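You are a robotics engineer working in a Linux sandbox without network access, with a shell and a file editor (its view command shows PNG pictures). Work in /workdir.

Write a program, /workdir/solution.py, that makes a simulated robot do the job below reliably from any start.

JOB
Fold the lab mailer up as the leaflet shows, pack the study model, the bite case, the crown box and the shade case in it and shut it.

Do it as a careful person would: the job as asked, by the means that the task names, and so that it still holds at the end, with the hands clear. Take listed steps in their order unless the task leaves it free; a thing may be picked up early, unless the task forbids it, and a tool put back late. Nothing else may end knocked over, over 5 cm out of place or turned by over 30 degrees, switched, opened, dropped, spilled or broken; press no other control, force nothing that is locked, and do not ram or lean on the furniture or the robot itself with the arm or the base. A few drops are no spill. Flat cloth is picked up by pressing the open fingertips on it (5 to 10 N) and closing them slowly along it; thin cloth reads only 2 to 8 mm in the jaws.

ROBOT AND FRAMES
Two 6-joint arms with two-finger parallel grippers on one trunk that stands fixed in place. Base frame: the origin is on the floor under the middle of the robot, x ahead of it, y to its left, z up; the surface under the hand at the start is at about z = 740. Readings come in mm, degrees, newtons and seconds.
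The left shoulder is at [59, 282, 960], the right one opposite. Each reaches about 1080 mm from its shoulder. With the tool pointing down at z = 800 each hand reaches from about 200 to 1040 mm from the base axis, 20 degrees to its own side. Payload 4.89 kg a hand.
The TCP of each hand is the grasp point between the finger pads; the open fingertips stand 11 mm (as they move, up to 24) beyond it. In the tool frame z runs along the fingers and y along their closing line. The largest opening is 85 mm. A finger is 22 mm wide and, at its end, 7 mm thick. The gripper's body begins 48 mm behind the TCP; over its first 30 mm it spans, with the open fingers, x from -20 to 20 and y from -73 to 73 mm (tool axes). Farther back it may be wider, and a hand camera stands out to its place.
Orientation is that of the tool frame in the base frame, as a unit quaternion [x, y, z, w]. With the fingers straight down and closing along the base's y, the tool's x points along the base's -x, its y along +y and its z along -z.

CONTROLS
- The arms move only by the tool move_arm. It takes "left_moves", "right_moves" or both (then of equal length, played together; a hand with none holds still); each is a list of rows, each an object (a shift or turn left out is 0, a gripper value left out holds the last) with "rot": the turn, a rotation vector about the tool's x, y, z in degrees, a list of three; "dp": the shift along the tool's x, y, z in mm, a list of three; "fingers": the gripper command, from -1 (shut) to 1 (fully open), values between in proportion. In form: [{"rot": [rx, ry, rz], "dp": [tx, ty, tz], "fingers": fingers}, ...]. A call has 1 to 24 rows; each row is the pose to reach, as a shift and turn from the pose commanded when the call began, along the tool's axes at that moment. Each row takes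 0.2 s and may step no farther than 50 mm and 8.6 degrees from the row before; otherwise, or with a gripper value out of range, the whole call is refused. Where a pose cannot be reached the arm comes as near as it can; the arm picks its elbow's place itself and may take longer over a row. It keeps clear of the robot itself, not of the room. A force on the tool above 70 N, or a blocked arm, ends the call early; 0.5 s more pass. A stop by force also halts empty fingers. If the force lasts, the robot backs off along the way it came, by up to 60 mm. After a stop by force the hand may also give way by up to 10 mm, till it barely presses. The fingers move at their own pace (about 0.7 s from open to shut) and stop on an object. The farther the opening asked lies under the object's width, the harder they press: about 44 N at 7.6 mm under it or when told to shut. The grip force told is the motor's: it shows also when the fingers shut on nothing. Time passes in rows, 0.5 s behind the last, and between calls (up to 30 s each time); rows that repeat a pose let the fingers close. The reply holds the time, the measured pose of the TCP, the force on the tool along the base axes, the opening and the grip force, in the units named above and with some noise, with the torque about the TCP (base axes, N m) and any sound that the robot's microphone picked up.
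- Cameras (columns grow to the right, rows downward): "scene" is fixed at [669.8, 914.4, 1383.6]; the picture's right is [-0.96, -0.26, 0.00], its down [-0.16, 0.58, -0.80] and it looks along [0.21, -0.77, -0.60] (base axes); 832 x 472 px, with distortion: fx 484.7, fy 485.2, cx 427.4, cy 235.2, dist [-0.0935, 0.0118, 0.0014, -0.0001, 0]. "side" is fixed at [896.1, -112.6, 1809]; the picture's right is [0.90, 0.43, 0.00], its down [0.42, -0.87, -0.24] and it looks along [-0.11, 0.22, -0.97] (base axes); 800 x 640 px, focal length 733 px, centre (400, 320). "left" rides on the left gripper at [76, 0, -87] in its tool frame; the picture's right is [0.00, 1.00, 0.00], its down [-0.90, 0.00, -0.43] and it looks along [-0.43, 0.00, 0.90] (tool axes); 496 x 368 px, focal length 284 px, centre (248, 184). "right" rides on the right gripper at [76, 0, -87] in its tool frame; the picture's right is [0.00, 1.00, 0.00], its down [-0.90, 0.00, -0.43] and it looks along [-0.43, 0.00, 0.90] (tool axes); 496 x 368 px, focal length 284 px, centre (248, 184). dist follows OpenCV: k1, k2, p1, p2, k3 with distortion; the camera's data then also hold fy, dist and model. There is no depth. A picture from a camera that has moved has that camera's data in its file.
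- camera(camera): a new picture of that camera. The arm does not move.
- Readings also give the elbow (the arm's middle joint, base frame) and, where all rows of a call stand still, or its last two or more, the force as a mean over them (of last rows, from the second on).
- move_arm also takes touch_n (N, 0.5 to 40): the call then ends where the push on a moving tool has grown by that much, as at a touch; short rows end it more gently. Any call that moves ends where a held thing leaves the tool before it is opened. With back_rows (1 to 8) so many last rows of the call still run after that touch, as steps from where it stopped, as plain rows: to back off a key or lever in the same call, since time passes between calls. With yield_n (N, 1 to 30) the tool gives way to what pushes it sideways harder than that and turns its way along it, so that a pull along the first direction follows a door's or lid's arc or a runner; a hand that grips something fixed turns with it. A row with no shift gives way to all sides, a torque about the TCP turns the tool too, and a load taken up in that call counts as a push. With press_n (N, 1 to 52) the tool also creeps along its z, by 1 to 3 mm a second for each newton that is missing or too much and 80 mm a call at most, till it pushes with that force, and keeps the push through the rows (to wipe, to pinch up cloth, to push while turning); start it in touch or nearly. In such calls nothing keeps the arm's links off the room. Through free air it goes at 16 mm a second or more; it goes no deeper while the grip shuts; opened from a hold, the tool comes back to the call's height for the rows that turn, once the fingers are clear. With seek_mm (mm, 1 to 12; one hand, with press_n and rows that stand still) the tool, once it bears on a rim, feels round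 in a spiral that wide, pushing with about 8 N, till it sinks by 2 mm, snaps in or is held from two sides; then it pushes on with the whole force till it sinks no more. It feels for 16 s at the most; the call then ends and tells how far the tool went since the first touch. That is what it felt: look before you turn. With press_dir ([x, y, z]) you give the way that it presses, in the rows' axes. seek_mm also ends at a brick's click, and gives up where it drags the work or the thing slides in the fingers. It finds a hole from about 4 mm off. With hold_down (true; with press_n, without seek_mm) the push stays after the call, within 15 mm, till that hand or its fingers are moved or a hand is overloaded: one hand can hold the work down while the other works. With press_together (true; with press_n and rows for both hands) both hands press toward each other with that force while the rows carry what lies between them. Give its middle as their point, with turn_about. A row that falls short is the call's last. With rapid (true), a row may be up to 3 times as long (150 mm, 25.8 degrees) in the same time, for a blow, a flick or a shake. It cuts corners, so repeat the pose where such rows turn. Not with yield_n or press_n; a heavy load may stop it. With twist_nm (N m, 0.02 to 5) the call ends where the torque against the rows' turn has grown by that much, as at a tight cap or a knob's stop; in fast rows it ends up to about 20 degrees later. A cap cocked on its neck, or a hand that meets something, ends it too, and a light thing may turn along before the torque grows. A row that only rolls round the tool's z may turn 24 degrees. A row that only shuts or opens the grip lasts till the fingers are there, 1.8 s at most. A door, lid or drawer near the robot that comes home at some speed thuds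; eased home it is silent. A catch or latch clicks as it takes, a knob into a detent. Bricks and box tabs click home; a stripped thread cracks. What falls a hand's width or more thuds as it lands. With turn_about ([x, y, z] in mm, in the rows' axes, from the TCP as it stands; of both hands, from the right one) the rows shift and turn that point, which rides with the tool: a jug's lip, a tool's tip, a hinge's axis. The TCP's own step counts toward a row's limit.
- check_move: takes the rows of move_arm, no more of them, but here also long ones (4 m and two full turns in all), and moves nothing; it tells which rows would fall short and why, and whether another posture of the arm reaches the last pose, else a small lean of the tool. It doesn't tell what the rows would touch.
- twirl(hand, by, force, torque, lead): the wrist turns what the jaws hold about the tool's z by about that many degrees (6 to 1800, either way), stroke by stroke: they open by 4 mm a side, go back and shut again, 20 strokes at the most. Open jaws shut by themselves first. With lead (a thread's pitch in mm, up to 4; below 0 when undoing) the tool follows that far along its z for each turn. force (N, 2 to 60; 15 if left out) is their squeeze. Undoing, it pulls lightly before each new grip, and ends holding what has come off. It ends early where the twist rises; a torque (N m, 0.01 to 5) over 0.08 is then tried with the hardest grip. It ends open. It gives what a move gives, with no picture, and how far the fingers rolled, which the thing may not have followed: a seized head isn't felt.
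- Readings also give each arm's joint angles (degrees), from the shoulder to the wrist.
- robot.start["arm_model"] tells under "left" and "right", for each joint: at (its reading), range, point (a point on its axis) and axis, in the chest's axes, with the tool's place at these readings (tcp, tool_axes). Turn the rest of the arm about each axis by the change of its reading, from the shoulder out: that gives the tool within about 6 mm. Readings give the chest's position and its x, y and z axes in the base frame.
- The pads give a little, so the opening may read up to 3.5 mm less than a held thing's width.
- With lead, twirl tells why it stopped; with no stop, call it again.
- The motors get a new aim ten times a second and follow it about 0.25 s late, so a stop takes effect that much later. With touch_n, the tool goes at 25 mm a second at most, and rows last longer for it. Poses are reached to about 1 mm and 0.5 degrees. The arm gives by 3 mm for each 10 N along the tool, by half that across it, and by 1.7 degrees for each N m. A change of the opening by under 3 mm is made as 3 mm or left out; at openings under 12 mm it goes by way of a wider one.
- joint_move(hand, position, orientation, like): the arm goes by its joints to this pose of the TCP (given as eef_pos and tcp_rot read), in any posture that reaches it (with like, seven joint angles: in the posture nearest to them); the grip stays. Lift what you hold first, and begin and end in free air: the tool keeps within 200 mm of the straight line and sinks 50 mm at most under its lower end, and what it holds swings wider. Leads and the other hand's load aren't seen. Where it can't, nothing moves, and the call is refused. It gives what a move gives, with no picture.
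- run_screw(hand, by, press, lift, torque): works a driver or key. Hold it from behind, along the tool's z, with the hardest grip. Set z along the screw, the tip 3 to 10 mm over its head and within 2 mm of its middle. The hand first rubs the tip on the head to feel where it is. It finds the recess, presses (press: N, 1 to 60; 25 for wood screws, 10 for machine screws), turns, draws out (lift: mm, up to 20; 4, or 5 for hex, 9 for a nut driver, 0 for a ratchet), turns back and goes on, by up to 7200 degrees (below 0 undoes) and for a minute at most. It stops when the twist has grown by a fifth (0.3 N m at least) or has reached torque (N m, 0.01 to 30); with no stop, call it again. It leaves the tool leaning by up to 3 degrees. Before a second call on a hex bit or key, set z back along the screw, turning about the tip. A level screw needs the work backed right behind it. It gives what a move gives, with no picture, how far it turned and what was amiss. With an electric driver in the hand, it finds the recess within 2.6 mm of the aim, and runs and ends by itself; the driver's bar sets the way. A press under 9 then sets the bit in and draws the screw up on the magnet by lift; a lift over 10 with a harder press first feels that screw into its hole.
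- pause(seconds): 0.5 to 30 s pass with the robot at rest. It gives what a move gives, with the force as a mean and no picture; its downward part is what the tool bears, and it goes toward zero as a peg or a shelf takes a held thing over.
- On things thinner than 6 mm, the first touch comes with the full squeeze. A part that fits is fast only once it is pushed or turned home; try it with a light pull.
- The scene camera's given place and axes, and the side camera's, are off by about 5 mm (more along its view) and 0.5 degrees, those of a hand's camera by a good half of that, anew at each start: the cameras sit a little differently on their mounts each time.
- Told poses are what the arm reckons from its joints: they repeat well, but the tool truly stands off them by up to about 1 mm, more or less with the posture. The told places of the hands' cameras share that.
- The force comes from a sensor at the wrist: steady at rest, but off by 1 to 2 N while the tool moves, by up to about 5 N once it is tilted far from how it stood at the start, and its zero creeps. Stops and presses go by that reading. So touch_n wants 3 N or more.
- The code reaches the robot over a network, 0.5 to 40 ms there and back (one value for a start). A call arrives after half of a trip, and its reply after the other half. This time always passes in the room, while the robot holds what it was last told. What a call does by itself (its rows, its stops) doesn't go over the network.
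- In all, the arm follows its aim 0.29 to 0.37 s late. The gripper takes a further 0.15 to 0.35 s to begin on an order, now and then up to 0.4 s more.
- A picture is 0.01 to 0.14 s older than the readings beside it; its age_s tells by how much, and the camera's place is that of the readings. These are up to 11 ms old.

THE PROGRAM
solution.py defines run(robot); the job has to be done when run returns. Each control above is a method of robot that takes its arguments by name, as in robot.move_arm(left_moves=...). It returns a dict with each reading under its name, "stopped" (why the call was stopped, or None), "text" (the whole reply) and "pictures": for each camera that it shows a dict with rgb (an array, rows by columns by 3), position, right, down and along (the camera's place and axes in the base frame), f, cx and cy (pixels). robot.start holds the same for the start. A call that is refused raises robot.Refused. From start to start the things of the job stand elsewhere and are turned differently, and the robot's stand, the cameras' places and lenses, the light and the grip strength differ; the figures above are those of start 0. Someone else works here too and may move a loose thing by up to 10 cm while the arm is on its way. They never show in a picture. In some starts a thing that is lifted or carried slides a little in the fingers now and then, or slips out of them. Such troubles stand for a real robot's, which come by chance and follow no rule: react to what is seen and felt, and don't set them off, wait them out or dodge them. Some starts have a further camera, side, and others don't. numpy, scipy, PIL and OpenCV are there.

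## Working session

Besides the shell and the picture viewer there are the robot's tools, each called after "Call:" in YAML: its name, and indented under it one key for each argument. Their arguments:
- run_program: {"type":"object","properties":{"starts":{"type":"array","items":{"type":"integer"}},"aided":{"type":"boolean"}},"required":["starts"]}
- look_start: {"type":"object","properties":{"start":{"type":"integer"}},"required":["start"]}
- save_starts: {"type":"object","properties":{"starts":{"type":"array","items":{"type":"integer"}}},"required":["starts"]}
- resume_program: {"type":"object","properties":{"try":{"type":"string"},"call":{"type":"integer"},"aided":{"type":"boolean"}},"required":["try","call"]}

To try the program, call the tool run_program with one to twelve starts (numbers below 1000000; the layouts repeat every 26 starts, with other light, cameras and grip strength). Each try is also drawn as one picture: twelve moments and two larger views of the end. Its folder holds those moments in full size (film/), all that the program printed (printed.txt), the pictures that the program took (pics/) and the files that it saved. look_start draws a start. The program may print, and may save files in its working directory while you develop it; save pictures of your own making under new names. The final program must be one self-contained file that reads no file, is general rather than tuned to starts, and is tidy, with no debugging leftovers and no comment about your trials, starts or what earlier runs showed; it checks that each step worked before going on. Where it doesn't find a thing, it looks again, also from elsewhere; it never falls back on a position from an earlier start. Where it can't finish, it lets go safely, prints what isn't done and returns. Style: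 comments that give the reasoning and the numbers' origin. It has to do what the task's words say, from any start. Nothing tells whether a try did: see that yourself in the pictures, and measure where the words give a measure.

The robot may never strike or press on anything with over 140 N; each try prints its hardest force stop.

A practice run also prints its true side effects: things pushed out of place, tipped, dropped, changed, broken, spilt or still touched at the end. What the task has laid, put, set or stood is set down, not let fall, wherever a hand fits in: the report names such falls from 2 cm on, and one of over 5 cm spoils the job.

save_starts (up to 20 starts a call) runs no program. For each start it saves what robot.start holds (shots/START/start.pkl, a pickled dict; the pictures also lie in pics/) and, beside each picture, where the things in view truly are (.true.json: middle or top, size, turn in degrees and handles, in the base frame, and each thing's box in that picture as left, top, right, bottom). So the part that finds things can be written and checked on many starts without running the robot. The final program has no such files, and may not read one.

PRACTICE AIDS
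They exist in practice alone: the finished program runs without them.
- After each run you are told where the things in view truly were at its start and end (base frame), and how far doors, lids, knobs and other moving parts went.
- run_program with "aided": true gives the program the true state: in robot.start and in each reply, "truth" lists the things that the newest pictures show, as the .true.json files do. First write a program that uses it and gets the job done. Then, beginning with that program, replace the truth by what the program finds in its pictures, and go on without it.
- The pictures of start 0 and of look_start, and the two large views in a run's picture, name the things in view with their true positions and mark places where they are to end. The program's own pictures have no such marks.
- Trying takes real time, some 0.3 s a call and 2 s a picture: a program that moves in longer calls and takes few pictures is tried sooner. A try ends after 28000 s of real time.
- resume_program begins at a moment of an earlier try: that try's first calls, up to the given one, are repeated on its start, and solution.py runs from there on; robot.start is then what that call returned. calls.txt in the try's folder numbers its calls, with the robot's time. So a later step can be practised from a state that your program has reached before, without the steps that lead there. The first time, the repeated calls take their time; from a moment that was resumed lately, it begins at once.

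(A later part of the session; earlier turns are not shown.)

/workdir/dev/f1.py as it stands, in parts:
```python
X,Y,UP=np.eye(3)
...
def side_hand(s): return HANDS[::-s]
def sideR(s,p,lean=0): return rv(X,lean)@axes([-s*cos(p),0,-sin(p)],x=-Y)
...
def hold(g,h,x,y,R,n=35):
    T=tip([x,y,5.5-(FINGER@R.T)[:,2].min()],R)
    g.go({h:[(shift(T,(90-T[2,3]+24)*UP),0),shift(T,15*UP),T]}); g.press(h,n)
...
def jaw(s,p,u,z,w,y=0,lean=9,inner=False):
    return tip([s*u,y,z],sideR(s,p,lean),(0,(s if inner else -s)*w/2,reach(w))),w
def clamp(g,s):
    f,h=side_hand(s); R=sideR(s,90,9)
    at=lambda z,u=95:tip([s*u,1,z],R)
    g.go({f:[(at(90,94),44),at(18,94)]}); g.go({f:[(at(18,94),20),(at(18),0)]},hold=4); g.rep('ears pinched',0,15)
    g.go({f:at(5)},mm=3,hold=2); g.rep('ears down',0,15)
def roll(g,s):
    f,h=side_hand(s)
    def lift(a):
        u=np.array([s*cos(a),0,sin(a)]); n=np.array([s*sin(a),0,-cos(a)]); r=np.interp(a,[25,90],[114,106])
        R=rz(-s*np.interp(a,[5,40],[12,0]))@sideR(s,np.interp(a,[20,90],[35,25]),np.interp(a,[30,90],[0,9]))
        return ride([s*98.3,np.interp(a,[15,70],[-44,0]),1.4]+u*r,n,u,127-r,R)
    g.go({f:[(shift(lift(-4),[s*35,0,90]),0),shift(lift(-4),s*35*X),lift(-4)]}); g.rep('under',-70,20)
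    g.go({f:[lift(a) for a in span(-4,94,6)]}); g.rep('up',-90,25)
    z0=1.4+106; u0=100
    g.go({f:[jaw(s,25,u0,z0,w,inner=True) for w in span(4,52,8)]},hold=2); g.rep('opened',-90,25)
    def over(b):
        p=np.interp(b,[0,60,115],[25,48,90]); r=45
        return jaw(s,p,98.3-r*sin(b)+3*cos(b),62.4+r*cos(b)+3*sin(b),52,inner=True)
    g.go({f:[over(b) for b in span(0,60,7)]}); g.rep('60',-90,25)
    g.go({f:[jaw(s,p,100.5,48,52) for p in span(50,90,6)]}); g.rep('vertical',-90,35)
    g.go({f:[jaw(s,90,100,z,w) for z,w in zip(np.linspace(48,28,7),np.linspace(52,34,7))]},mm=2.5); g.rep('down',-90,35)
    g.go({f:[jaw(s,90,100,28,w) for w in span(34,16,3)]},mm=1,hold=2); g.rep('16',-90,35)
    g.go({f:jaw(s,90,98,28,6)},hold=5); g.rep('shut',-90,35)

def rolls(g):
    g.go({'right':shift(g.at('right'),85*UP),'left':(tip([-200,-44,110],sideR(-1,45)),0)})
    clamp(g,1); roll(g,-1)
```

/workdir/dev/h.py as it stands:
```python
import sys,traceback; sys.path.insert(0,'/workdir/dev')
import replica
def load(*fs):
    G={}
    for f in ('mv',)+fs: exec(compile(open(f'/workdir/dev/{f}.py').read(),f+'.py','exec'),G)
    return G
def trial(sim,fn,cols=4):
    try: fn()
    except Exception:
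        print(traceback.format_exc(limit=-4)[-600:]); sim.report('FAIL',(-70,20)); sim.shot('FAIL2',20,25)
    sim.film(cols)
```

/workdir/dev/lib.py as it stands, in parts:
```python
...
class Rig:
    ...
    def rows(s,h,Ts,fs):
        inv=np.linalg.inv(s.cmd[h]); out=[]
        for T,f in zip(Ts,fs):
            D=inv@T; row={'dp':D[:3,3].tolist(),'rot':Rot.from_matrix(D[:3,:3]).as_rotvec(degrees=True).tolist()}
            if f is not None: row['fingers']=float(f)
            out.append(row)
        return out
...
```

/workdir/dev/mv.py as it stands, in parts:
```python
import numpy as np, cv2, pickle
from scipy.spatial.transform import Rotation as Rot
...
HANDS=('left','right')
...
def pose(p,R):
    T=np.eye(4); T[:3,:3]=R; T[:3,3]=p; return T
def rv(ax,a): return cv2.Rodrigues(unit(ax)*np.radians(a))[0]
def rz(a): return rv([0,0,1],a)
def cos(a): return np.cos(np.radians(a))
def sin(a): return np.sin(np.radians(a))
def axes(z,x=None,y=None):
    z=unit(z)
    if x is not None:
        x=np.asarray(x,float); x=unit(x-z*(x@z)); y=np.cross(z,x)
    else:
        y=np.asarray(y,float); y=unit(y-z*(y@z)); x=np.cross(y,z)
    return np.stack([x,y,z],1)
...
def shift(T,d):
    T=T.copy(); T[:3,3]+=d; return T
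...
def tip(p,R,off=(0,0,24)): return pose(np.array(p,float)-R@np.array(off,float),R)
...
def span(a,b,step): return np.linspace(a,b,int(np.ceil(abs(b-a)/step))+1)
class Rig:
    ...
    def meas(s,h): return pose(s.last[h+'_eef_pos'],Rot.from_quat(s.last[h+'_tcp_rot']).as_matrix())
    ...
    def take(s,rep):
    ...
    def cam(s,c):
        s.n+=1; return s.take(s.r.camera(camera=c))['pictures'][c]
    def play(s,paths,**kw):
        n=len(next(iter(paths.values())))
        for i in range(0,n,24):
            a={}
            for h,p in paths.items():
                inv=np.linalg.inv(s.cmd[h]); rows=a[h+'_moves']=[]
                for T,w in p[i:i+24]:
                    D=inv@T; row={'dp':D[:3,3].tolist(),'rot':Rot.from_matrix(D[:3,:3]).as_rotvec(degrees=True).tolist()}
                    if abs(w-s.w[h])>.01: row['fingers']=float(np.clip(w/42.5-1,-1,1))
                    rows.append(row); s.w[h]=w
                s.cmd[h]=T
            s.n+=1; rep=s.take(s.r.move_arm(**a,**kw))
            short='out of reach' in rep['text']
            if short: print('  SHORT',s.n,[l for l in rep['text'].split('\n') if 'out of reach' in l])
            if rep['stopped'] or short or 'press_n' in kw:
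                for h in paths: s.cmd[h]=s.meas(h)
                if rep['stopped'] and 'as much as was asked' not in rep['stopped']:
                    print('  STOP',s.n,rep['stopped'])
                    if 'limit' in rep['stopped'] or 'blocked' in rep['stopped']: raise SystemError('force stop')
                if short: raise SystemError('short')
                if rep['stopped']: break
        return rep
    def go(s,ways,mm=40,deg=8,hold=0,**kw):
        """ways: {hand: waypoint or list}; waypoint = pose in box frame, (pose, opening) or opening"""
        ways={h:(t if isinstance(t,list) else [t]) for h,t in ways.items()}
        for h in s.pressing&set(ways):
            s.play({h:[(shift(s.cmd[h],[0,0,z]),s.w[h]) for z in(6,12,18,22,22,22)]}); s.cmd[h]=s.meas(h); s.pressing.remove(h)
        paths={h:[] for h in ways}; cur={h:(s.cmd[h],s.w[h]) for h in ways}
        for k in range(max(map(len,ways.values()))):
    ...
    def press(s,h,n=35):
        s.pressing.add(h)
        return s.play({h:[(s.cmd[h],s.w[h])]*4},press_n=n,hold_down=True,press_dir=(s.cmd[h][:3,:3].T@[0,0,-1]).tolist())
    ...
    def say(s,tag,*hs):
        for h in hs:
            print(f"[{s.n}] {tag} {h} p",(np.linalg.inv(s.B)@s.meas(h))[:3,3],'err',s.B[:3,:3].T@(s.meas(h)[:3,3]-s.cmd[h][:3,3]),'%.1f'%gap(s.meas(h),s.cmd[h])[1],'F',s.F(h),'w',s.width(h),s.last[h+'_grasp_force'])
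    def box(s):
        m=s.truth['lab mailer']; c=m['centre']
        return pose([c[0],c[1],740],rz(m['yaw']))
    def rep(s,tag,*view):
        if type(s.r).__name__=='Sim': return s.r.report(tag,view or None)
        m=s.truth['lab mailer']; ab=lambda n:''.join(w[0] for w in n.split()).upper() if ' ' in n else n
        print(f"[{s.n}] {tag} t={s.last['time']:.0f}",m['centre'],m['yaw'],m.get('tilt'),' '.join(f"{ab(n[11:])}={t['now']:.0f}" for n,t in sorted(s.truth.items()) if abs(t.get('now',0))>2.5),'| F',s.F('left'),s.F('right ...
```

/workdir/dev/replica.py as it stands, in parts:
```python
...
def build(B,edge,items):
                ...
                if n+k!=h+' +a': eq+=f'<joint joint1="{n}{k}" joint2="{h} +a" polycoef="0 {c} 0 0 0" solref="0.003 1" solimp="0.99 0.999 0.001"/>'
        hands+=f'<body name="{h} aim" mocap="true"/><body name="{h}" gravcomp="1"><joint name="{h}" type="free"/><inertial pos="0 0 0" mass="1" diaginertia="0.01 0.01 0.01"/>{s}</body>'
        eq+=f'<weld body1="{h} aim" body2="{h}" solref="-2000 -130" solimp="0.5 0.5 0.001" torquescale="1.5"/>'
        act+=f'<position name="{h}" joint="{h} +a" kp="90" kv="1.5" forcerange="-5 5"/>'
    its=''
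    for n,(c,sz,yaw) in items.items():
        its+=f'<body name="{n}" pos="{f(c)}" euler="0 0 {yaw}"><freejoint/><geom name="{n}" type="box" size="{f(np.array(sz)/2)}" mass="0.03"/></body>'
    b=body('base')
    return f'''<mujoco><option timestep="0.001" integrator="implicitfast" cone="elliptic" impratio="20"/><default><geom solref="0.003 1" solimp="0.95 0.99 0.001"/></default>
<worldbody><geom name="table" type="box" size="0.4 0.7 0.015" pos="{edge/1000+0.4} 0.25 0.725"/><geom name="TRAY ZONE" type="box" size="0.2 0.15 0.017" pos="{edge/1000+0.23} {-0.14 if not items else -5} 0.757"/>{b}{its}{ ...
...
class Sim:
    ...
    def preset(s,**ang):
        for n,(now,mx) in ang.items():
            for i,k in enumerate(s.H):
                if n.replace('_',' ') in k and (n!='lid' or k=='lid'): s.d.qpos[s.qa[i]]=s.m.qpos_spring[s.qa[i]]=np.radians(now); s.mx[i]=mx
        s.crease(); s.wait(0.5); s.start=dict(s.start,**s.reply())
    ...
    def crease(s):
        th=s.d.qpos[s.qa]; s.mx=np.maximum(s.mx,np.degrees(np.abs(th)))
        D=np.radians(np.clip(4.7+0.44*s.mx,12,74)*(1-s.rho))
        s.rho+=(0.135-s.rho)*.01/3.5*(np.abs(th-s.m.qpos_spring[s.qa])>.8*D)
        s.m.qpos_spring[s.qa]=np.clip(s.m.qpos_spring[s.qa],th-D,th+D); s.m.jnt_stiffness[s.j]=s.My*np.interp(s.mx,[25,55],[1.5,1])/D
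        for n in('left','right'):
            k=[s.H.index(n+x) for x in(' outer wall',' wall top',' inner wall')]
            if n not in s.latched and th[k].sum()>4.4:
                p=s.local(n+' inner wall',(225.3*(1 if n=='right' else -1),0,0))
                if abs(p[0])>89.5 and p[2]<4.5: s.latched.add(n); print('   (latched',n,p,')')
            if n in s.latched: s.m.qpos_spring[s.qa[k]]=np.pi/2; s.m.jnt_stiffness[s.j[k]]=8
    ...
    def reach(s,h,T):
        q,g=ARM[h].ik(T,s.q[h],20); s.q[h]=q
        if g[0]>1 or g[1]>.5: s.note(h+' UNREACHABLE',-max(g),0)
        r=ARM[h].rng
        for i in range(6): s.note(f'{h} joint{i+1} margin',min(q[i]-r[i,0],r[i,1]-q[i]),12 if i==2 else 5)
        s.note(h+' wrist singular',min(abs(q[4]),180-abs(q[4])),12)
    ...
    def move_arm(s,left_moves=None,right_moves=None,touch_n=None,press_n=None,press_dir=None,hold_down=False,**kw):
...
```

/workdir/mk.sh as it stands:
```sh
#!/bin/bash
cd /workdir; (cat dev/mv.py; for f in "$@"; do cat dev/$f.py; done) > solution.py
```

View /workdir/runs/019_start23/film.png

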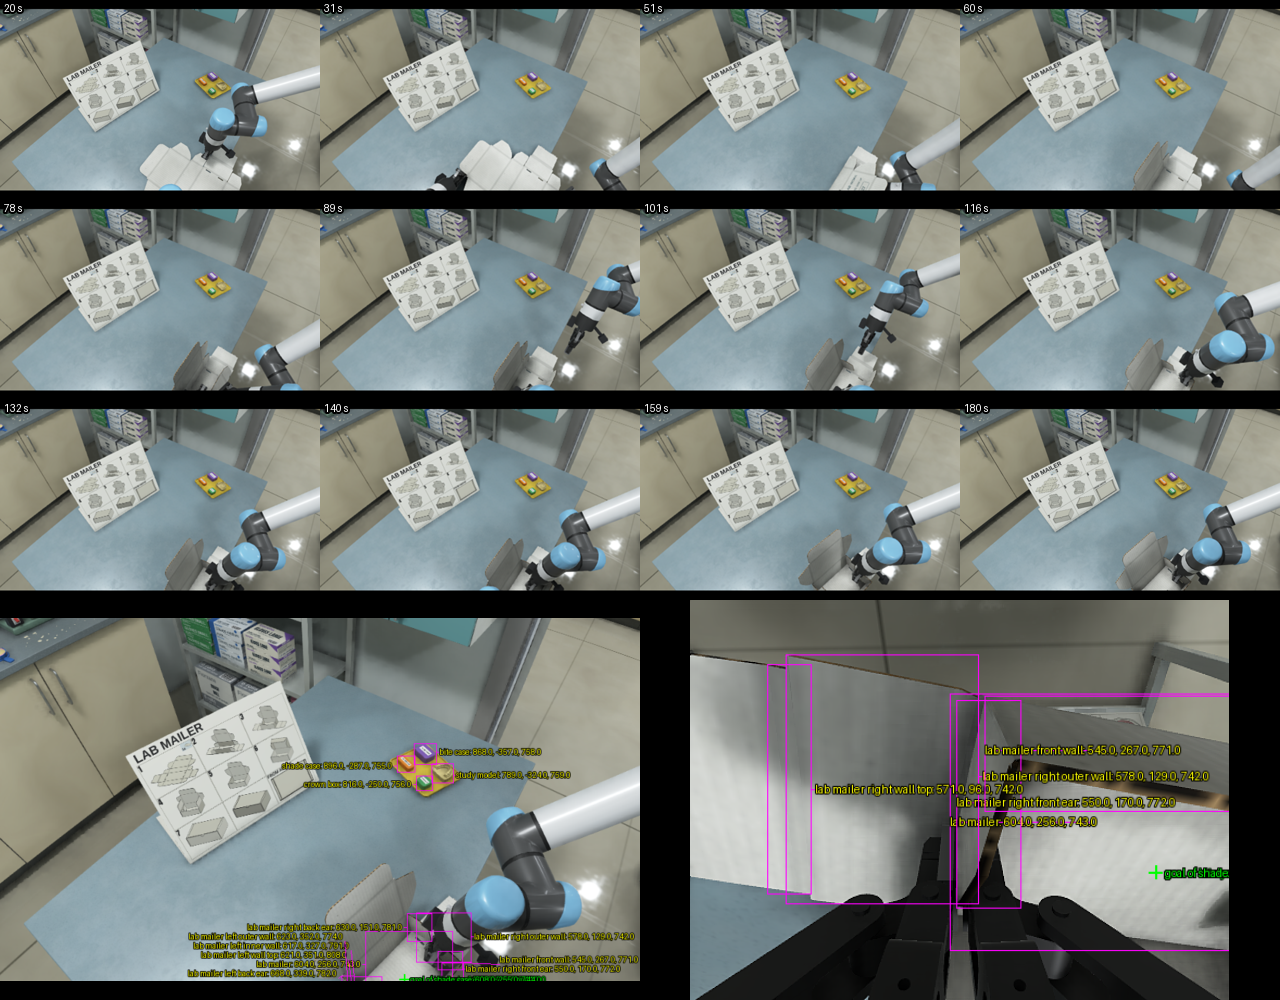

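```bash
cd /workdir
python - <<'E'
s=open('dev/replica.py').read()
s=s.replace("th=s.d.qpos[s.qa]; s.mx=np.maximum(s.mx,np.degrees(np.abs(th)))","th=s.d.qpos[s.qa]; s.rho*=np.exp(-np.maximum(0,np.degrees(np.abs(th))-s.mx)/4); s.mx=np.maximum(s.mx,np.degrees(np.abs(th)))")
s=s.replace("np.clip(4.7+0.44*s.mx,12,74)","np.clip(4.7+0.44*s.mx,12,78)")
open('dev/replica.py','w').write(s)
s=open('dev/f1.py').read()
i=s.index('def clamp'); j=s.index('def roll(')
s=s[:i]+'''def notch(g,s):
    f,h=side_hand(s)
    def at(a,dz=0,extra=0):
        y=56.5+48.3*cos(a)-44*sin(a); z=1.4+48.3*sin(a)+44*cos(a); w=2*y-3+extra
        return tip([s*95,0,z+dz],rv(X,np.interp(a,[78,90],[0,5]))@axes(-UP,x=s*X),(0,0,reach(w))),w
    g.go({f:[shift(g.at(f),UP*90),at(66,40,4),at(66,6,4)]})
    g.go({f:at(66,-2,4)},mm=4,hold=2); g.rep('on ears',0,15)
    return lambda:g.go({f:[at(a,-np.interp(a,[66,90],[2,7]),np.interp(a,[66,90],[4,-3])) for a in span(66,90,1.6)]},hold=4)
'''+s[j:]
s=s[:s.index('def rolls')]+'''def rolls(g):
    g.go({'left':(tip([-200,-44,110],sideR(-1,45)),0)})
    roll(g,-1)
    up=notch(g,1)
    g.go({'left':jaw(-1,90,98,28,24)},hold=3); g.rep('loose',-90,35)
    up(); g.rep('walls up',0,15)
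    g.go({'left':[jaw(-1,90,98,28,w) for w in(18,12,0)]},hold=5); g.rep('shut2',-90,35)
'''
open('dev/f1.py','w').write(s)
E
cat > dev/t2.py <<'E'
from h import *
G=load('f1'); globals().update(G)
B=pose([587,260,740],rz(-90))
sim=replica.Sim(B,570)
sim.preset(back_wall=(67,133),front_wall=(71,130),ear=(86,162))
g=Rig(sim); g.B=B
def f():
    g.go({'left':(tip([-190,-60,130],sideR(-1,55)),0),'right':(tip([60,-20,150],sideR(1,88,10)),0)})
    hold(g,'right',35,5,sideR(1,82,10)); rolls(g)
trial(sim,f)
E
python dev/t2.py 2>&1 | cut -c1-260
```

```text
== under t=8 [587.3 259.8 741.4] yaw -90.3 FW=71/130 BW=64/133 LFE=86/162 LBE=86/162 RFE=86/162 RBE=86/162
     touch: R pad > base 38
== up t=12 [587.7 259.6 741.4] yaw -90.5 FW=71/130 BW=64/133 LFE=90/162 LBE=90/162 LOW=90/90 LWT=4/7 LIW=4/7 RFE=86/162 RBE=86/162
     touch: R pad > base 39, L backing > L inner wall 3, L pad > L inner wall 2
== opened t=14 [588.  259.5 741.4] yaw -90.8 FW=71/130 BW=64/133 LFE=89/162 LBE=88/162 LOW=87/91 LWT=4/7 LIW=3/7 RFE=86/162 RBE=86/162
     touch: R pad > base 36, L pad > L inner wall 2
== 60 t=16 [588.3 259.3 741.4] yaw -91.0 FW=65/130 BW=58/133 LFE=132/162 LBE=126/162 LOW=111/111 LWT=7/8 LIW=5/7 RFE=86/162 RBE=86/162
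     touch: R pad > base 36, L pad > L inner wall 4
== vertical t=18 [588.3 259.1 741.3] yaw -91.1 FW=47/130 BW=42/133 LFE=156/162 LBE=154/162 LOW=140/140 LWT=-3/8 LIW=-7/8 RFE=86/162 RBE=86/162
     touch: R pad > base 36, L pad > L inner wall 12, R coupler > L inner wall 6, R driver > L inner wall 1, L backing > L inner wall 6
== down t=21 [588.1 259.1 741.3] yaw -91.0 FW=45/130 BW=39/133 LFE=158/162 LBE=155/162 LOW=142/142 LWT=-8/8 LIW=-7/8 RFE=86/162 RBE=86/162
     touch: R pad > base 35, L pad > L inner wall 6, L backing > L inner wall 6, R coupler > L inner wall 8, L pad > L wall top 10, L pad > L outer wall 18
== 16 t=24 [588.2 258.8 741.3] yaw -91.0 FW=56/130 BW=51/133 LFE=143/162 LBE=140/162 LOW=126/142 LWT=0/8 LIW=0/8 RFE=86/162 RBE=86/162
     touch: R pad > base 37, L pad > L outer wall 18, R coupler > L inner wall 5, R driver > L inner wall 1, L backing > L outer wall 10
== shut t=26 [588.4 258.6 741.4] yaw -91.2 FW=62/130 BW=55/133 LFE=138/162 LBE=132/162 LOW=117/142 LWT=3/8 LIW=3/8 RFE=86/162 RBE=86/162
     touch: R pad > base 37, L backing > L outer wall 6, L coupler > L inner wall 1
== on ears t=32 [591.1 235.1 741.6] yaw -87.8 FW=60/130 BW=54/133 LFE=119/162 LBE=116/162 LOW=106/142 LWT=4/8 LIW=4/8 RFE=86/162 RBE=86/162
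     touch: R pad > base 35, L backing > L outer wall 5, L coupler > L inner wall 1
== loose t=33 [590.1 234.9 745.9] yaw -87.5 FW=64/130 BW=57/133 LFE=133/162 LBE=126/162 LOW=112/142 LWT=2/8 LIW=0/8 RFE=86/162 RBE=86/162
     touch: L coupler > L inner wall 3, L coupler > L wall top 1, L backing > L outer wall 0
== walls up t=37 [589.9 234.9 745.5] yaw -87.4 FW=64/130 BW=56/133 LFE=133/162 LBE=126/162 LOW=112/142 LWT=2/8 LIW=1/8 RFE=86/162 RBE=86/162
     touch: L backing > L outer wall 0, L coupler > L inner wall 3
== shut2 t=39 [590.6 235.1 741.5] yaw -87.6 FW=60/130 BW=54/133 LFE=117/162 LBE=113/162 LOW=105/142 LWT=4/8 LIW=4/8 RFE=86/162 RBE=86/162
     touch: L coupler > L inner wall 3
```

```bash
cd /workdir && python - <<'E'
s=open('dev/f1.py').read()
i=s.index('def notch'); j=s.index('def roll(')
s=s[:i]+'''def notch(g,s):
    f,h=side_hand(s)
    def at(a,dz=0,extra=0,e=0):
        r=44*cos(e); y=56.5+48.3*cos(a)-r*sin(a); z=1.4+48.3*sin(a)+r*cos(a); w=2*y-3+extra
        return tip([s*(95-44*sin(e)),0,z+dz],rv(X,np.interp(a,[78,90],[0,5]))@axes(-UP,x=s*X),(0,0,reach(w))),w
    g.go({f:[shift(g.at(f),UP*90),at(66,40,4),at(66,6,4)]})
    g.go({f:at(66,-2,4)},mm=4,hold=2); g.rep('on ears',0,15)
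    g.go({f:[at(a,-np.interp(a,[66,90],[2,4]),np.interp(a,[66,90],[4,-3]),np.interp(a,[72,88],[0,28])) for a in span(66,90,1.6)]},hold=4); g.rep('raised',0,15)
    g.press(f); g.rep('pressed',-20,45)
'''+s[j:]
s=s[:s.index('def rolls')]+'''def rolls(g):
    g.go({'left':(tip([-200,-44,110],sideR(-1,45)),0)})
    notch(g,1); roll(g,-1)
'''
open('dev/f1.py','w').write(s)
E
python dev/t2.py 2>&1 | cut -c1-260
```

```text
== on ears t=12 [587.2 259.9 741.5] yaw -90.1 FW=71/130 BW=64/133 LFE=86/162 LBE=86/162 RFE=86/162 RBE=86/162
     touch: R pad > base 37, R pad > R back ear 9, R pad > R front ear 3
== raised t=17 [587.8 259.6 741.6] yaw -90.6 FW=91/130 BW=88/133 LFE=86/162 LBE=86/162 RFE=120/162 RBE=117/162
     touch: R pad > R front ear 21, R pad > R back ear 13, R coupler > lid 0
== pressed t=18 [586.7 259.4 741.4] yaw -90.1 FW=91/130 BW=89/133 LFE=86/162 LBE=86/162 RFE=123/162 RBE=118/162
     touch: R pad > R front ear 29, R pad > R back ear 14, R coupler > lid 0
== under t=20 [583.3 259.3 741.4] yaw -88.2 FW=91/130 BW=90/133 LFE=86/162 LBE=86/162 RFE=126/162 RBE=119/162
     touch: R pad > R front ear 26, R pad > R back ear 19, R coupler > lid 1
== up t=24 [582.6 258.1 741.5] yaw -87.6 FW=91/130 BW=91/133 LFE=89/162 LBE=89/162 LOW=90/90 LWT=4/7 LIW=3/7 RFE=131/162 RBE=124/162
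     touch: R pad > R front ear 18, R coupler > lid 1, R pad > R back ear 20, L backing > L inner wall 2, L pad > L inner wall 1
== opened t=26 [582.9 257.6 741.5] yaw -87.6 FW=91/130 BW=91/133 LFE=89/162 LBE=89/162 LOW=87/90 LWT=4/7 LIW=3/7 RFE=133/162 RBE=126/162
     touch: R pad > R front ear 8, R coupler > lid 1, R pad > R back ear 19, L pad > L inner wall 2
== 60 t=28 [582.7 255.9 741.5] yaw -87.0 FW=91/130 BW=91/133 LFE=90/162 LBE=90/162 LOW=90/91 LWT=49/49 LIW=7/10 RFE=136/162 RBE=128/162
     touch: R pad > R front ear 7, R pad > R back ear 17, L pad > L inner wall 4, R coupler > lid 1
== vertical t=30 [583.  254.8 741.5] yaw -86.9 FW=88/130 BW=91/133 LFE=90/162 LBE=90/162 LOW=91/91 LWT=100/100 LIW=12/12 RFE=136/162 RBE=130/162
     touch: R pad > R front ear 4, R coupler > lid 1, R pad > R back ear 15, L pad > L inner wall 4, R backing > R front ear 3
== down t=33 [583.3 254.8 741.5] yaw -86.8 FW=88/130 BW=91/133 LFE=89/162 LBE=89/162 LOW=89/91 LWT=95/100 LIW=56/56 RFE=137/162 RBE=132/162
     touch: R backing > R front ear 3, R coupler > lid 1, R pad > R back ear 11, L pad > L inner wall 5
== 16 t=36 [583.6 255.  741.5] yaw -86.9 FW=87/130 BW=90/133 LFE=89/162 LBE=89/162 LOW=89/91 LWT=95/100 LIW=82/82 RFE=138/162 RBE=132/162
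     touch: R backing > R front ear 3, R coupler > lid 1, R pad > R back ear 8, L pad > L inner wall 3
   (latched left [-90.2   0.    1.5] )
== shut t=38 [584.3 258.  741.5] yaw -87.3 FW=85/130 BW=90/133 LFE=89/162 LBE=89/162 LOW=89/91 LWT=90/100 LIW=90/91 RFE=136/162 RBE=130/162
     touch: R backing > R front ear 4, R coupler > lid 1, R pad > R back ear 11, L pad > L inner wall 33, L pad > L outer wall 24
```

```bash
cd /workdir && sed -i 's/impratio="20"/impratio="20" noslip_iterations="4"/' dev/replica.py && time python dev/t2.py 2>&1 | cut -c1-200
cat > dev/x2.py <<'E'
def run(robot):
    g=Rig(robot); g.cam('side'); g.B=g.box(); g.pressing={'right'}; g.w={h:0 for h in HANDS}
    rolls(g); g.cam('left'); g.go({'left':30},hold=3); g.rep('open')
    g.go({'left':shift(g.at('left'),100*UP)}); g.cam('left'); g.cam('side'); g.rep('end')
E
./mk.sh f1 x2
```

```text
== on ears t=12 [587.1 259.9 741.5] yaw -90.1 FW=71/130 BW=64/133 LFE=86/162 LBE=86/162 RFE=85/162 RBE=86/162
     touch: R pad > base 38, R pad > R back ear 9, R pad > R front ear 3
== raised t=17 [588.4 259.7 741.7] yaw -90.8 FW=91/130 BW=88/133 LFE=86/162 LBE=86/162 RFE=117/162 RBE=115/162
     touch: R pad > R front ear 22, R pad > R back ear 14, R coupler > lid 0
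== pressed t=18 [589.  259.7 741.7] yaw -90.9 FW=91/130 BW=88/133 LFE=85/162 LBE=86/162 RFE=117/162 RBE=116/162
     touch: R pad > R front ear 29, R coupler > lid 1, R pad > R back ear 6
== under t=19 [589.3 259.9 741.9] yaw -90.7 FW=91/130 BW=88/133 LFE=85/162 LBE=86/162 RFE=117/162 RBE=116/162
     touch: R pad > R front ear 29, R pad > R back ear 7, R coupler > lid 1
== up t=23 [592.3 259.4 742.2] yaw -92.2 FW=91/130 BW=88/133 LFE=89/162 LBE=89/162 LOW=90/90 LWT=5/8 LIW=4/7 RFE=118/162 RBE=117/162
     touch: R pad > R front ear 32, R coupler > lid 1, R pad > R back ear 8, L backing > L inner wall 2, L pad > L inner wall 2
== opened t=25 [590.1 259.9 742. ] yaw -90.7 FW=91/130 BW=88/133 LFE=89/162 LBE=89/162 LOW=88/90 LWT=4/8 LIW=3/7 RFE=118/162 RBE=116/162
     touch: R pad > R front ear 30, R pad > R back ear 8, R coupler > lid 1, L pad > L inner wall 2
== 60 t=28 [590.2 260.  742. ] yaw -90.5 FW=91/130 BW=88/133 LFE=90/162 LBE=90/162 LOW=90/90 LWT=53/53 LIW=7/10 RFE=118/162 RBE=116/162
     touch: R pad > R front ear 30, R coupler > lid 1, R pad > R back ear 9, L pad > L inner wall 4
== vertical t=30 [591.9 259.5 742.3] yaw -91.3 FW=91/130 BW=88/133 LFE=90/162 LBE=90/162 LOW=90/90 LWT=99/99 LIW=11/11 RFE=118/162 RBE=117/162
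     touch: R pad > R front ear 31, R pad > R back ear 10, L pad > L inner wall 3, R coupler > lid 1
== down t=32 [595.5 258.6 743.3] yaw -93.2 FW=91/130 BW=87/133 LFE=90/162 LBE=89/162 LOW=89/90 LWT=95/100 LIW=51/51 RFE=119/162 RBE=124/162
     touch: R pad > R front ear 31, R pad > R back ear 11, L pad > L inner wall 4, R coupler > lid 1, L pad > L outer wall 8
== 16 t=36 [594.7 258.2 743.2] yaw -92.7 FW=91/130 BW=86/133 LFE=90/162 LBE=89/162 LOW=89/90 LWT=94/100 LIW=77/77 RFE=119/162 RBE=124/162
     touch: R pad > R front ear 31, R coupler > lid 1, R pad > R back ear 7, L pad > L outer wall 7, L pad > L inner wall 3
   (latched left [-89.6  -0.    1.4] )
== shut t=37 [593.6 258.1 742.8] yaw -92.1 FW=91/130 BW=86/133 LFE=90/162 LBE=89/162 LOW=89/90 LWT=91/100 LIW=90/91 RFE=119/162 RBE=123/162
     touch: R pad > R front ear 32, R coupler > lid 1, R pad > R back ear 7, L pad > L inner wall 29, L pad > L outer wall 26
real	0m13.237s
user	0m14.370s
sys	0m0.092s
```

Call:
resume_program:
  try: "019_start23"
  call: 57
  aided: true

```text
start 23: the program ran to its end; ended at 186 s after 20 calls; force stops 0; side effects: lab mailer right front ear is still touched; lab mailer front is still touched; lab mailer lid is still touched; lab mailer right back ear is still touched; picture: runs/020_start23/film.png
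truly, at the start (base frame, mm): lab mailer middle [737.0, 18.0, 741.0], turned -109.0 degrees; study model middle [789.0, -324.0, 759.0], turned -22.0 degrees; lab mailer inside top [741.0, 17.0, 743.0], turned -109.0 degrees; bite case middle [868.0, -357.0, 758.0], turned -22.0 degrees; crown box middle [816.0, -250.0, 756.0], turned -22.0 degrees; shade case middle [896.0, -287.0, 755.0], turned -22.0 degrees; lab mailer front wall middle [655.0, 46.0, 741.0], turned to 0.0 degrees (shut 90.0, open 0.0); lab mailer left front ear middle [695.0, 159.0, 741.0], turned to -0.0 degrees (shut 90.0, open 0.0); lab mailer right front ear middle [618.0, -68.0, 741.0], turned to -0.0 degrees (shut 90.0, open 0.0); lab mailer left outer wall middle [779.0, 140.0, 741.0], turned to -0.0 degrees (shut 90.0, open 0.0); lab mailer right inner wall middle [675.0, -168.0, 741.0], turned to 0.0 degrees (shut 90.0, open 0.0); lab mailer left wall top middle [789.0, 172.0, 741.0], turned to 0.0 degrees (shut 90.0, open 0.0); lab mailer left inner wall middle [800.0, 204.0, 741.0], turned to 0.0 degrees (shut 90.0, open 0.0); lab mailer right outer wall middle [696.0, -104.0, 741.0], turned to -0.0 degrees (shut 90.0, open 0.0); lab mailer right wall top middle [685.0, -136.0, 741.0], turned to 0.0 degrees (shut 90.0, open 0.0); lab mailer back wall middle [820.0, -10.0, 741.0], turned to -0.0 degrees (shut 90.0, open 0.0)
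truly, at the end (base frame, mm): lab mailer middle [591.0, 259.0, 741.0], turned -91.0 degrees; study model middle [789.0, -324.0, 759.0], turned -22.0 degrees; lab mailer inside top [595.0, 259.0, 743.0], turned -91.0 degrees; bite case middle [868.0, -357.0, 758.0], turned -22.0 degrees; crown box middle [816.0, -250.0, 756.0], turned -22.0 degrees; shade case middle [896.0, -287.0, 755.0], turned -22.0 degrees; lab mailer right front ear middle [558.0, 172.0, 770.0], turned to 107.1 degrees (shut 90.0, open 0.0); lab mailer right back ear middle [621.0, 171.0, 770.0], turned to 108.8 degrees (shut 90.0, open 0.0); lab mailer left lid wing middle [652.0, 367.0, 858.0], turned to -1.5 degrees (shut 90.0, open 0.0); lab mailer right outer wall middle [588.0, 130.0, 742.0], turned to 0.1 degrees (shut 90.0, open 0.0); lab mailer left inner wall middle [593.0, 369.0, 811.0], turned to 59.6 degrees (shut 90.0, open 0.0); lab mailer front wall middle [535.0, 260.0, 772.0], turned to 92.5 degrees (shut 90.0, open 0.0); lab mailer back wall middle [647.0, 258.0, 772.0], turned to 91.1 degrees (shut 90.0, open 0.0); lab mailer right lid wing middle [648.0, 148.0, 858.0], turned to 0.0 degrees (shut 90.0, open 0.0); lab mailer right wall top middle [588.0, 96.0, 742.0], turned to 0.0 degrees (shut 90.0, open 0.0); lab mailer left wall top middle [593.0, 395.0, 793.0], turned to 38.8 degrees (shut 90.0, open 0.0)
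truly, parts that move: lab mailer front wall turns from 90 (shut) to 0 (open) degrees: 0 at the start, -0.3 to 130.7 on the way, 92.5 at the end; lab mailer left front ear turns from 90 (shut) to 0 (open) degrees: -0 at the start, -0 to 159.5 on the way, 89.5 at the end; lab mailer right front ear turns from 90 (shut) to 0 (open) degrees: -0 at the start, -0 to 160.4 on the way, 107.1 at the end; lab mailer left outer wall turns from 90 (shut) to 0 (open) degrees: -0 at the start, -0 to 90.1 on the way, 89.3 at the end; lab mailer right inner wall turns from 90 (shut) to 0 (open) degrees: 0 at the start, 0 to 0 on the way, 0 at the end; lab mailer left wall top turns from 90 (shut) to 0 (open) degrees: 0 at the start, 0 to 68.5 on the way, 38.8 at the end; lab mailer left inner wall turns from 90 (shut) to 0 (open) degrees: 0 at the start, 0 to 112.1 on the way, 59.6 at the end; lab mailer right outer wall turns from 90 (shut) to 0 (open) degrees: -0 at the start, -0 to 0.1 on the way, 0.1 at the end
[5] on ears t=152 [590.0, 259.0, 741.0] -91.0 0 BW=67 FW=71 LBE=87 RBE=87 RFE=85 | F [-1.7  1.7  0.7] [0.5 0.1 3. ] 0.0 73.2
[6] raised t=157 [590.0, 259.0, 741.0] -91.0 0 BW=89 FW=92 LBE=87 RBE=112 RFE=114 | F [-1.5  1.5  0.6] [ 1.  -0.6  7. ] 0.0 28.8
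[7] pressed t=160 [590.0, 259.0, 741.0] -91.0 0 BW=92 FW=92 LBE=87 lid=-5 RBE=109 RFE=106 | F [-1.6  1.7  0.9] [-0.1 -1.5 14.1] 0.0 36.0
[8] under t=162 [590.0, 259.0, 741.0] -91.0 0 BW=92 FW=92 LBE=87 lid=-7 RBE=110 RFE=107 | F [-3.2  2.  -0.3] [ 2.2 -2.  34. ] 0.0 44.8
[9] up t=166 [590.0, 259.0, 741.0] -91.0 0 BW=92 FW=92 LBE=87 LIW=8 LOW=86 LWT=9 lid=-7 RBE=110 RFE=107 | F [-4.1  1.5  1.6] [ 1.7 -1.4 33.4] 0.0 45.2
[10] opened t=169 [590.0, 259.0, 741.0] -91.0 0 BW=92 FW=92 LBE=89 LIW=4 LOW=87 LWT=5 lid=-7 RBE=110 RFE=107 | F [-3.5  2.8  1.3] [ 1.6 -1.3 33.2] 52.4 45.2
[11] 60 t=171 [590.0, 259.0, 741.0] -91.0 0 BW=92 FW=92 LBE=90 LIW=17 LLW=-3 LOW=90 LWT=42 lid=-7 RBE=110 RFE=107 | F [-2.2  2.5  2.7] [ 1.4 -1.5 33.5] 52.8 45.2
[12] vertical t=174 [590.0, 259.0, 741.0] -91.0 0 BW=91 FW=92 LBE=90 LIW=44 LOW=90 LWT=68 lid=-7 RBE=108 RFE=107 | F [0.  0.  2.1] [ 0.7 -2.4 33.8] 52.4 45.6
  STOP 13 stopped in row 13 (left hand): the held thing left the tool; the commanded pose is now the measured one
[13] down t=177 [590.0, 259.0, 741.0] -91.0 0 BW=91 FW=91 LBE=90 LIW=78 LOW=90 LWT=68 lid=-7 RBE=108 RFE=107 | F [1.1 0.2 1.2] [ 1.5 -2.9 35. ] 34.4 45.6
  STOP 14 stopped in row 15 (left hand): the held thing left the tool; the commanded pose is now the measured one
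[14] 16 t=181 [590.0, 259.0, 742.0] -91.0 0 BW=91 FW=91 LBE=90 LIW=101 LOW=90 LWT=68 lid=-7 RBE=108 RFE=107 | F [ 2.7  0.3 -1.6] [ 0.9 -2.2 33.4] 16.8 45.6
[15] shut t=183 [591.0, 259.0, 741.0] -91.0 0 BW=91 FW=91 LBE=90 LIW=112 LOW=90 LWT=68 lid=-7 RBE=108 RFE=107 | F [ 1.  -0.9 -0.5] [ 1.2 -2.5 34.4] 9.2 45.6
[17] open t=185 [591.0, 259.0, 741.0] -91.0 0 BW=91 FW=91 LBE=90 LFE=90 LIW=99 LOW=89 LWT=64 lid=-7 RBE=109 RFE=107 | F [ 1.5 -0.6  0.1] [ 1.  -2.1 34. ] 30.0 45.6
[20] end t=186 [591.0, 259.0, 741.0] -91.0 0 BW=91 FW=92 LBE=90 LFE=90 LIW=60 LOW=89 LWT=39 lid=-7 RBE=109 RFE=107 | F [ 0.   0.  -0.9] [ 0.5  0.2 32.8] 29.6 45.2
```

```bash
cd /workdir && ls runs/020_start23/pics; cat runs/020_start23/calls.txt | tail -22 | tr '\n' ';'; python - <<'E'
import cv2,glob,numpy as np
fs=sorted(glob.glob('runs/020_start23/pics/*left.png'))
ims=[cv2.resize(cv2.imread(f),None,fx=1.5,fy=1.5,interpolation=cv2.INTER_CUBIC) for f in fs]
cv2.imwrite('v/m.png',np.hstack(ims))
E
```

```text
079_side.json
079_side.png
080_side.json
080_side.png
099_left.json
099_left.png
102_left.json
102_left.png
103_side.json
103_side.png
56 143.0 s move_arm;57 143.1 s camera;58 143.1 s camera;59 144.2 s move_arm;60 146.1 s move_arm;61 150.0 s move_arm;62 151.5 s move_arm;63 157.3 s move_arm;64 159.5 s move_arm;65 162.0 s move_arm;66 166.3 s move_arm;67 168.8 s move_arm;68 171.4 s move_arm;69 173.7 s move_arm;70 177.0 s move_arm;71 181.0 s move_arm;72 182.9 s move_arm;73 182.9 s camera;74 184.8 s move_arm;75 186.1 s move_arm;76 186.2 s camera;77 186.2 s camera;
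```

View /workdir/v/m.png

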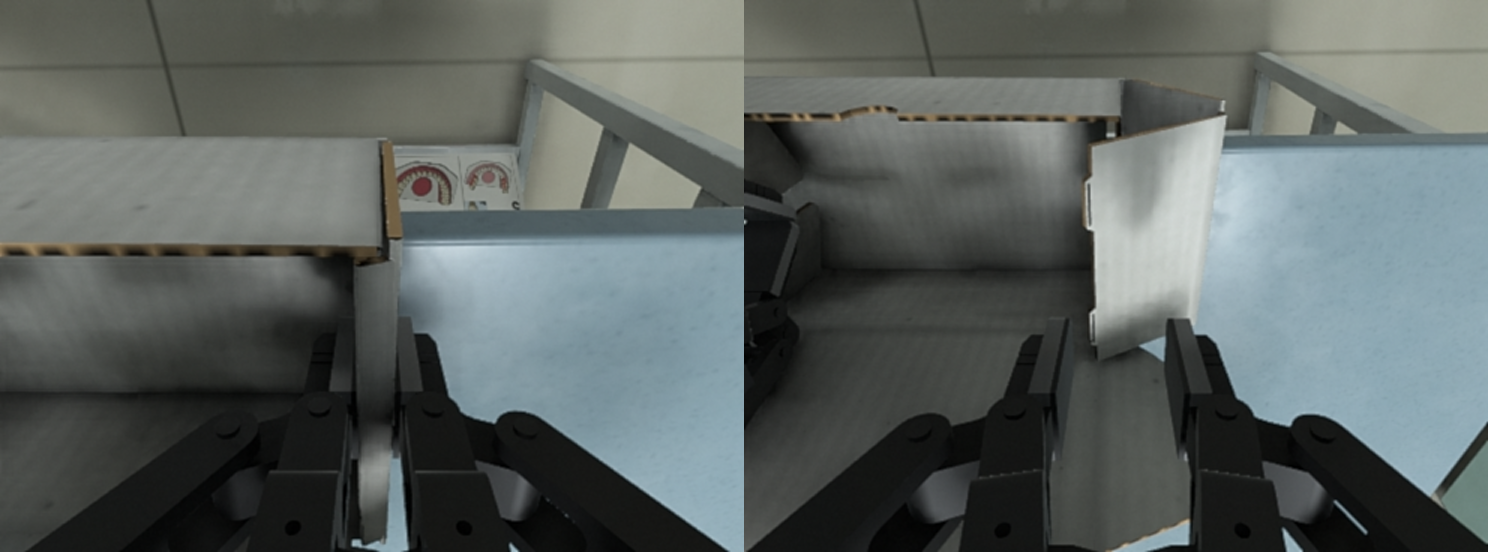

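```bash
cd /workdir && python - <<'E'
s=open('dev/mv.py').read()
i=s.index('    def play('); j=s.index('    def go(')
s=s[:i]+'''    def play(s,paths,**kw):
        n=len(next(iter(paths.values()))); i=0
        while i<n:
            a={}; k=min(24,n-i)
            for h,p in paths.items():
                inv=np.linalg.inv(s.cmd[h]); rows=a[h+'_moves']=[]
                for T,w in p[i:i+24]:
                    D=inv@T; row={'dp':D[:3,3].tolist(),'rot':Rot.from_matrix(D[:3,:3]).as_rotvec(degrees=True).tolist()}
                    if abs(w-s.w[h])>.01: row['fingers']=float(np.clip(w/42.5-1,-1,1))
                    rows.append(row); s.w[h]=w
                s.cmd[h]=T
            s.n+=1; rep=s.take(s.r.move_arm(**a,**kw)); why=rep['stopped'] or ''
            short='out of reach' in rep['text']
            if short: print('  SHORT',s.n,[l for l in rep['text'].split('\\n') if 'out of reach' in l])
            if why or short or 'press_n' in kw:
                for h in paths: s.cmd[h]=s.meas(h)
                if why and 'as much as was asked' not in why:
                    print('  STOP',s.n,why)
                    if 'limit' in why or 'blocked' in why: raise SystemError('force stop')
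                if short: raise SystemError('short')
                if 'left the tool' in why:
                    k=max(1,int(re.search(r'row (\\d+)',why)[1])-2)
                    for h in paths: s.w[h]=-1 if i+k<n else s.w[h]
                elif why: break
            i+=k
        return rep
'''+s[j:]
s=s.replace("import numpy as np, cv2, pickle","import numpy as np, cv2, pickle, re")
open('dev/mv.py','w').write(s)
E
cat > dev/x2.py <<'E'
def run(robot):
    g=Rig(robot); g.cam('left'); g.B=g.box(); g.pressing={'right'}; g.w={'left':6,'right':20}
    T=g.at('left')
    for d in (3,6,10,14):
        r=g.go({'left':shift(T,-d*UP)},mm=2,hold=2); g.rep('down %d'%d); g.say('','left')
    print(r['text'])
    g.go({'left':shift(T,-6*UP)},mm=3)
    g.go({'left':30},hold=4); g.rep('open')
    g.go({'left':shift(g.at('left'),60*UP)}); g.cam('left'); g.rep('end')
E
./mk.sh f1 x2
```

```text
(no output)
```

Call:
resume_program:
  try: "020_start23"
  call: 73
  aided: true

```text
start 23: the program ran to its end; ended at 195 s after 9 calls; force stops 0; side effects: lab mailer right front ear is still touched; lab mailer front is still touched; lab mailer lid is still touched; lab mailer right back ear is still touched; picture: runs/021_start23/film.png
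truly, at the start (base frame, mm): lab mailer middle [737.0, 18.0, 741.0], turned -109.0 degrees; study model middle [789.0, -324.0, 759.0], turned -22.0 degrees; lab mailer inside top [741.0, 17.0, 743.0], turned -109.0 degrees; bite case middle [868.0, -357.0, 758.0], turned -22.0 degrees; crown box middle [816.0, -250.0, 756.0], turned -22.0 degrees; shade case middle [896.0, -287.0, 755.0], turned -22.0 degrees; lab mailer front wall middle [655.0, 46.0, 741.0], turned to 0.0 degrees (shut 90.0, open 0.0); lab mailer left front ear middle [695.0, 159.0, 741.0], turned to -0.0 degrees (shut 90.0, open 0.0); lab mailer right front ear middle [618.0, -68.0, 741.0], turned to -0.0 degrees (shut 90.0, open 0.0); lab mailer left outer wall middle [779.0, 140.0, 741.0], turned to -0.0 degrees (shut 90.0, open 0.0); lab mailer right inner wall middle [675.0, -168.0, 741.0], turned to 0.0 degrees (shut 90.0, open 0.0); lab mailer left wall top middle [789.0, 172.0, 741.0], turned to 0.0 degrees (shut 90.0, open 0.0); lab mailer left inner wall middle [800.0, 204.0, 741.0], turned to 0.0 degrees (shut 90.0, open 0.0); lab mailer right outer wall middle [696.0, -104.0, 741.0], turned to -0.0 degrees (shut 90.0, open 0.0); lab mailer right wall top middle [685.0, -136.0, 741.0], turned to 0.0 degrees (shut 90.0, open 0.0); lab mailer back wall middle [820.0, -10.0, 741.0], turned to -0.0 degrees (shut 90.0, open 0.0)
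truly, at the end (base frame, mm): lab mailer middle [590.0, 259.0, 741.0], turned -91.0 degrees; study model middle [789.0, -324.0, 759.0], turned -22.0 degrees; lab mailer inside top [594.0, 259.0, 743.0], turned -91.0 degrees; bite case middle [868.0, -357.0, 758.0], turned -22.0 degrees; crown box middle [816.0, -250.0, 756.0], turned -22.0 degrees; shade case middle [896.0, -287.0, 755.0], turned -22.0 degrees; lab mailer left inner wall middle [592.0, 367.0, 808.0], turned to 66.8 degrees (shut 90.0, open 0.0); lab mailer right front ear middle [558.0, 172.0, 770.0], turned to 106.8 degrees (shut 90.0, open 0.0); lab mailer right back ear middle [622.0, 172.0, 770.0], turned to 108.5 degrees (shut 90.0, open 0.0); lab mailer left lid wing middle [651.0, 368.0, 858.0], turned to -1.5 degrees (shut 90.0, open 0.0); lab mailer left wall top middle [592.0, 395.0, 793.0], turned to 38.8 degrees (shut 90.0, open 0.0); lab mailer right outer wall middle [589.0, 130.0, 742.0], turned to 0.8 degrees (shut 90.0, open 0.0); lab mailer left front ear middle [561.0, 355.0, 770.0], turned to 88.9 degrees (shut 90.0, open 0.0); lab mailer left outer wall middle [592.0, 376.0, 766.0], turned to 51.6 degrees (shut 90.0, open 0.0); lab mailer left back ear middle [623.0, 355.0, 770.0], turned to 87.5 degrees (shut 90.0, open 0.0); lab mailer front wall middle [535.0, 260.0, 772.0], turned to 92.5 degrees (shut 90.0, open 0.0)
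truly, parts that move: lab mailer front wall turns from 90 (shut) to 0 (open) degrees: 0 at the start, 0 to 92.5 on the way, 92.5 at the end; lab mailer left front ear turns from 90 (shut) to 0 (open) degrees: -0 at the start, -0 to 89.6 on the way, 88.9 at the end; lab mailer right front ear turns from 90 (shut) to 0 (open) degrees: -0 at the start, -0 to 114.4 on the way, 106.8 at the end; lab mailer left outer wall turns from 90 (shut) to 0 (open) degrees: -0 at the start, -0 to 90.1 on the way, 51.6 at the end; lab mailer right inner wall turns from 90 (shut) to 0 (open) degrees: 0 at the start, 0 to 0 on the way, 0 at the end; lab mailer left wall top turns from 90 (shut) to 0 (open) degrees: 0 at the start, 0 to 68.5 on the way, 38.8 at the end; lab mailer left inner wall turns from 90 (shut) to 0 (open) degrees: 0 at the start, 0 to 112.8 on the way, 66.8 at the end; lab mailer right outer wall turns from 90 (shut) to 0 (open) degrees: -0 at the start, -0 to 1 on the way, 0.8 at the end
[2] down 3 t=184 [591.0, 259.0, 741.0] -91.0 0 FW=91 LBE=90 LFE=90 LIW=112 LOW=90 LWT=68 RBE=108 RFE=107 | F [ 0.6 -1.5  5. ] [ 0.6 -1.9 33.5] 9.2 45.6
[2]  left p [-94.5  -4.5  51.8] err [0. 0. 3.] 0.1 F [ 0.6 -1.5  5. ] w 9.2 8.5
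[3] down 6 t=186 [591.0, 259.0, 741.0] -91.0 0 FW=91 LBE=90 LFE=90 LIW=112 LOW=90 LWT=68 RBE=109 RFE=107 | F [ 0.5 -1.7  9. ] [ 0.4 -1.9 33.7] 9.2 45.6
[3]  left p [-94.8  -4.7  50.6] err [-0.3 -0.2  4.8] 0.3 F [ 0.5 -1.7  9. ] w 9.2 8.8
[4] down 10 t=187 [591.0, 259.0, 741.0] -91.0 0 BW=91 FW=91 LBE=90 LFE=90 LIW=112 LOW=90 LWT=68 RBE=109 RFE=107 | F [ 0.2 -1.   9.5] [ 0.5 -1.6 33.9] 9.2 45.6
[4]  left p [-94.8  -3.6  46.5] err [-0.2  0.9  4.7] 0.5 F [ 0.2 -1.   9.5] w 9.2 8.1
[5] down 14 t=189 [591.0, 259.0, 741.0] -91.0 0 BW=91 FW=91 LBE=90 LFE=90 LIW=112 LOW=90 LWT=68 RBE=109 RFE=107 | F [ 2.3 -0.1  9.4] [ 0.5 -1.8 33.8] 9.2 45.6
[5]  left p [-94.8  -3.6  42.5] err [-0.2  0.9  4.7] 0.5 F [ 2.3 -0.1  9.4] w 9.2 8.4
time: 188.9
left_eef_pos: [589.1, 353.8, 782.5]
left_tcp_rot: [0.007, 0.997, -0.002, 0.083]
left_force: [-0.1, -2.3, 9.4]
left_mean force: [-0.21, -2.34, 10.05]
left_moment: [-0.09, -0.03, -0.04]
left_grip_width: 9.2
left_grasp_force: 8.4
left_joint angles: [-8.2, 25.3, 0.0, 124.8, 159.5, 88.3, -8.9]
left_elbow: [241.1, 438.8, 1344.1]
right_eef_pos: [587.5, 186.9, 794.8]
right_tcp_rot: [-0.7, 0.713, -0.028, 0.03]
right_force: [-1.8, -0.5, 33.8]
right_mean force: [-1.68, -0.38, 33.74]
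right_still pressing with: 35
right_moment: [-0.18, 0.53, 0.05]
right_grip_width: 45.6
right_grasp_force: 6.5
right_joint angles: [40.3, 52.5, 0.0, 66.4, 122.5, 93.0, -48.8]
right_elbow: [312.9, -195.9, 1219.0]
left joints allow a turn about the tool's z of: [160.0, -180.0]
chest position: [-0.8, -0.4, 959.8]
chest axes: [[1.0, 0.0, 0.0009], [0.0, 1.0, 0.0004], [-0.0009, -0.0004, 1.0]]
[7] open t=194 [590.0, 259.0, 741.0] -91.0 0 BW=91 FW=92 LBE=90 LFE=90 LIW=104 LOW=89 LWT=61 RBE=108 RFE=107 | F [ 1.  -0.7  0.4] [ 0.2 -2.5 33.9] 30.0 45.2
[9] end t=195 [590.0, 259.0, 741.0] -91.0 0 BW=91 FW=92 LBE=88 LFE=89 LIW=67 LOW=52 LWT=39 RBE=108 RFE=107 | F [ 0.2  0.1 -0.8] [ 0.1  0.1 32.6] 30.0 45.2
```

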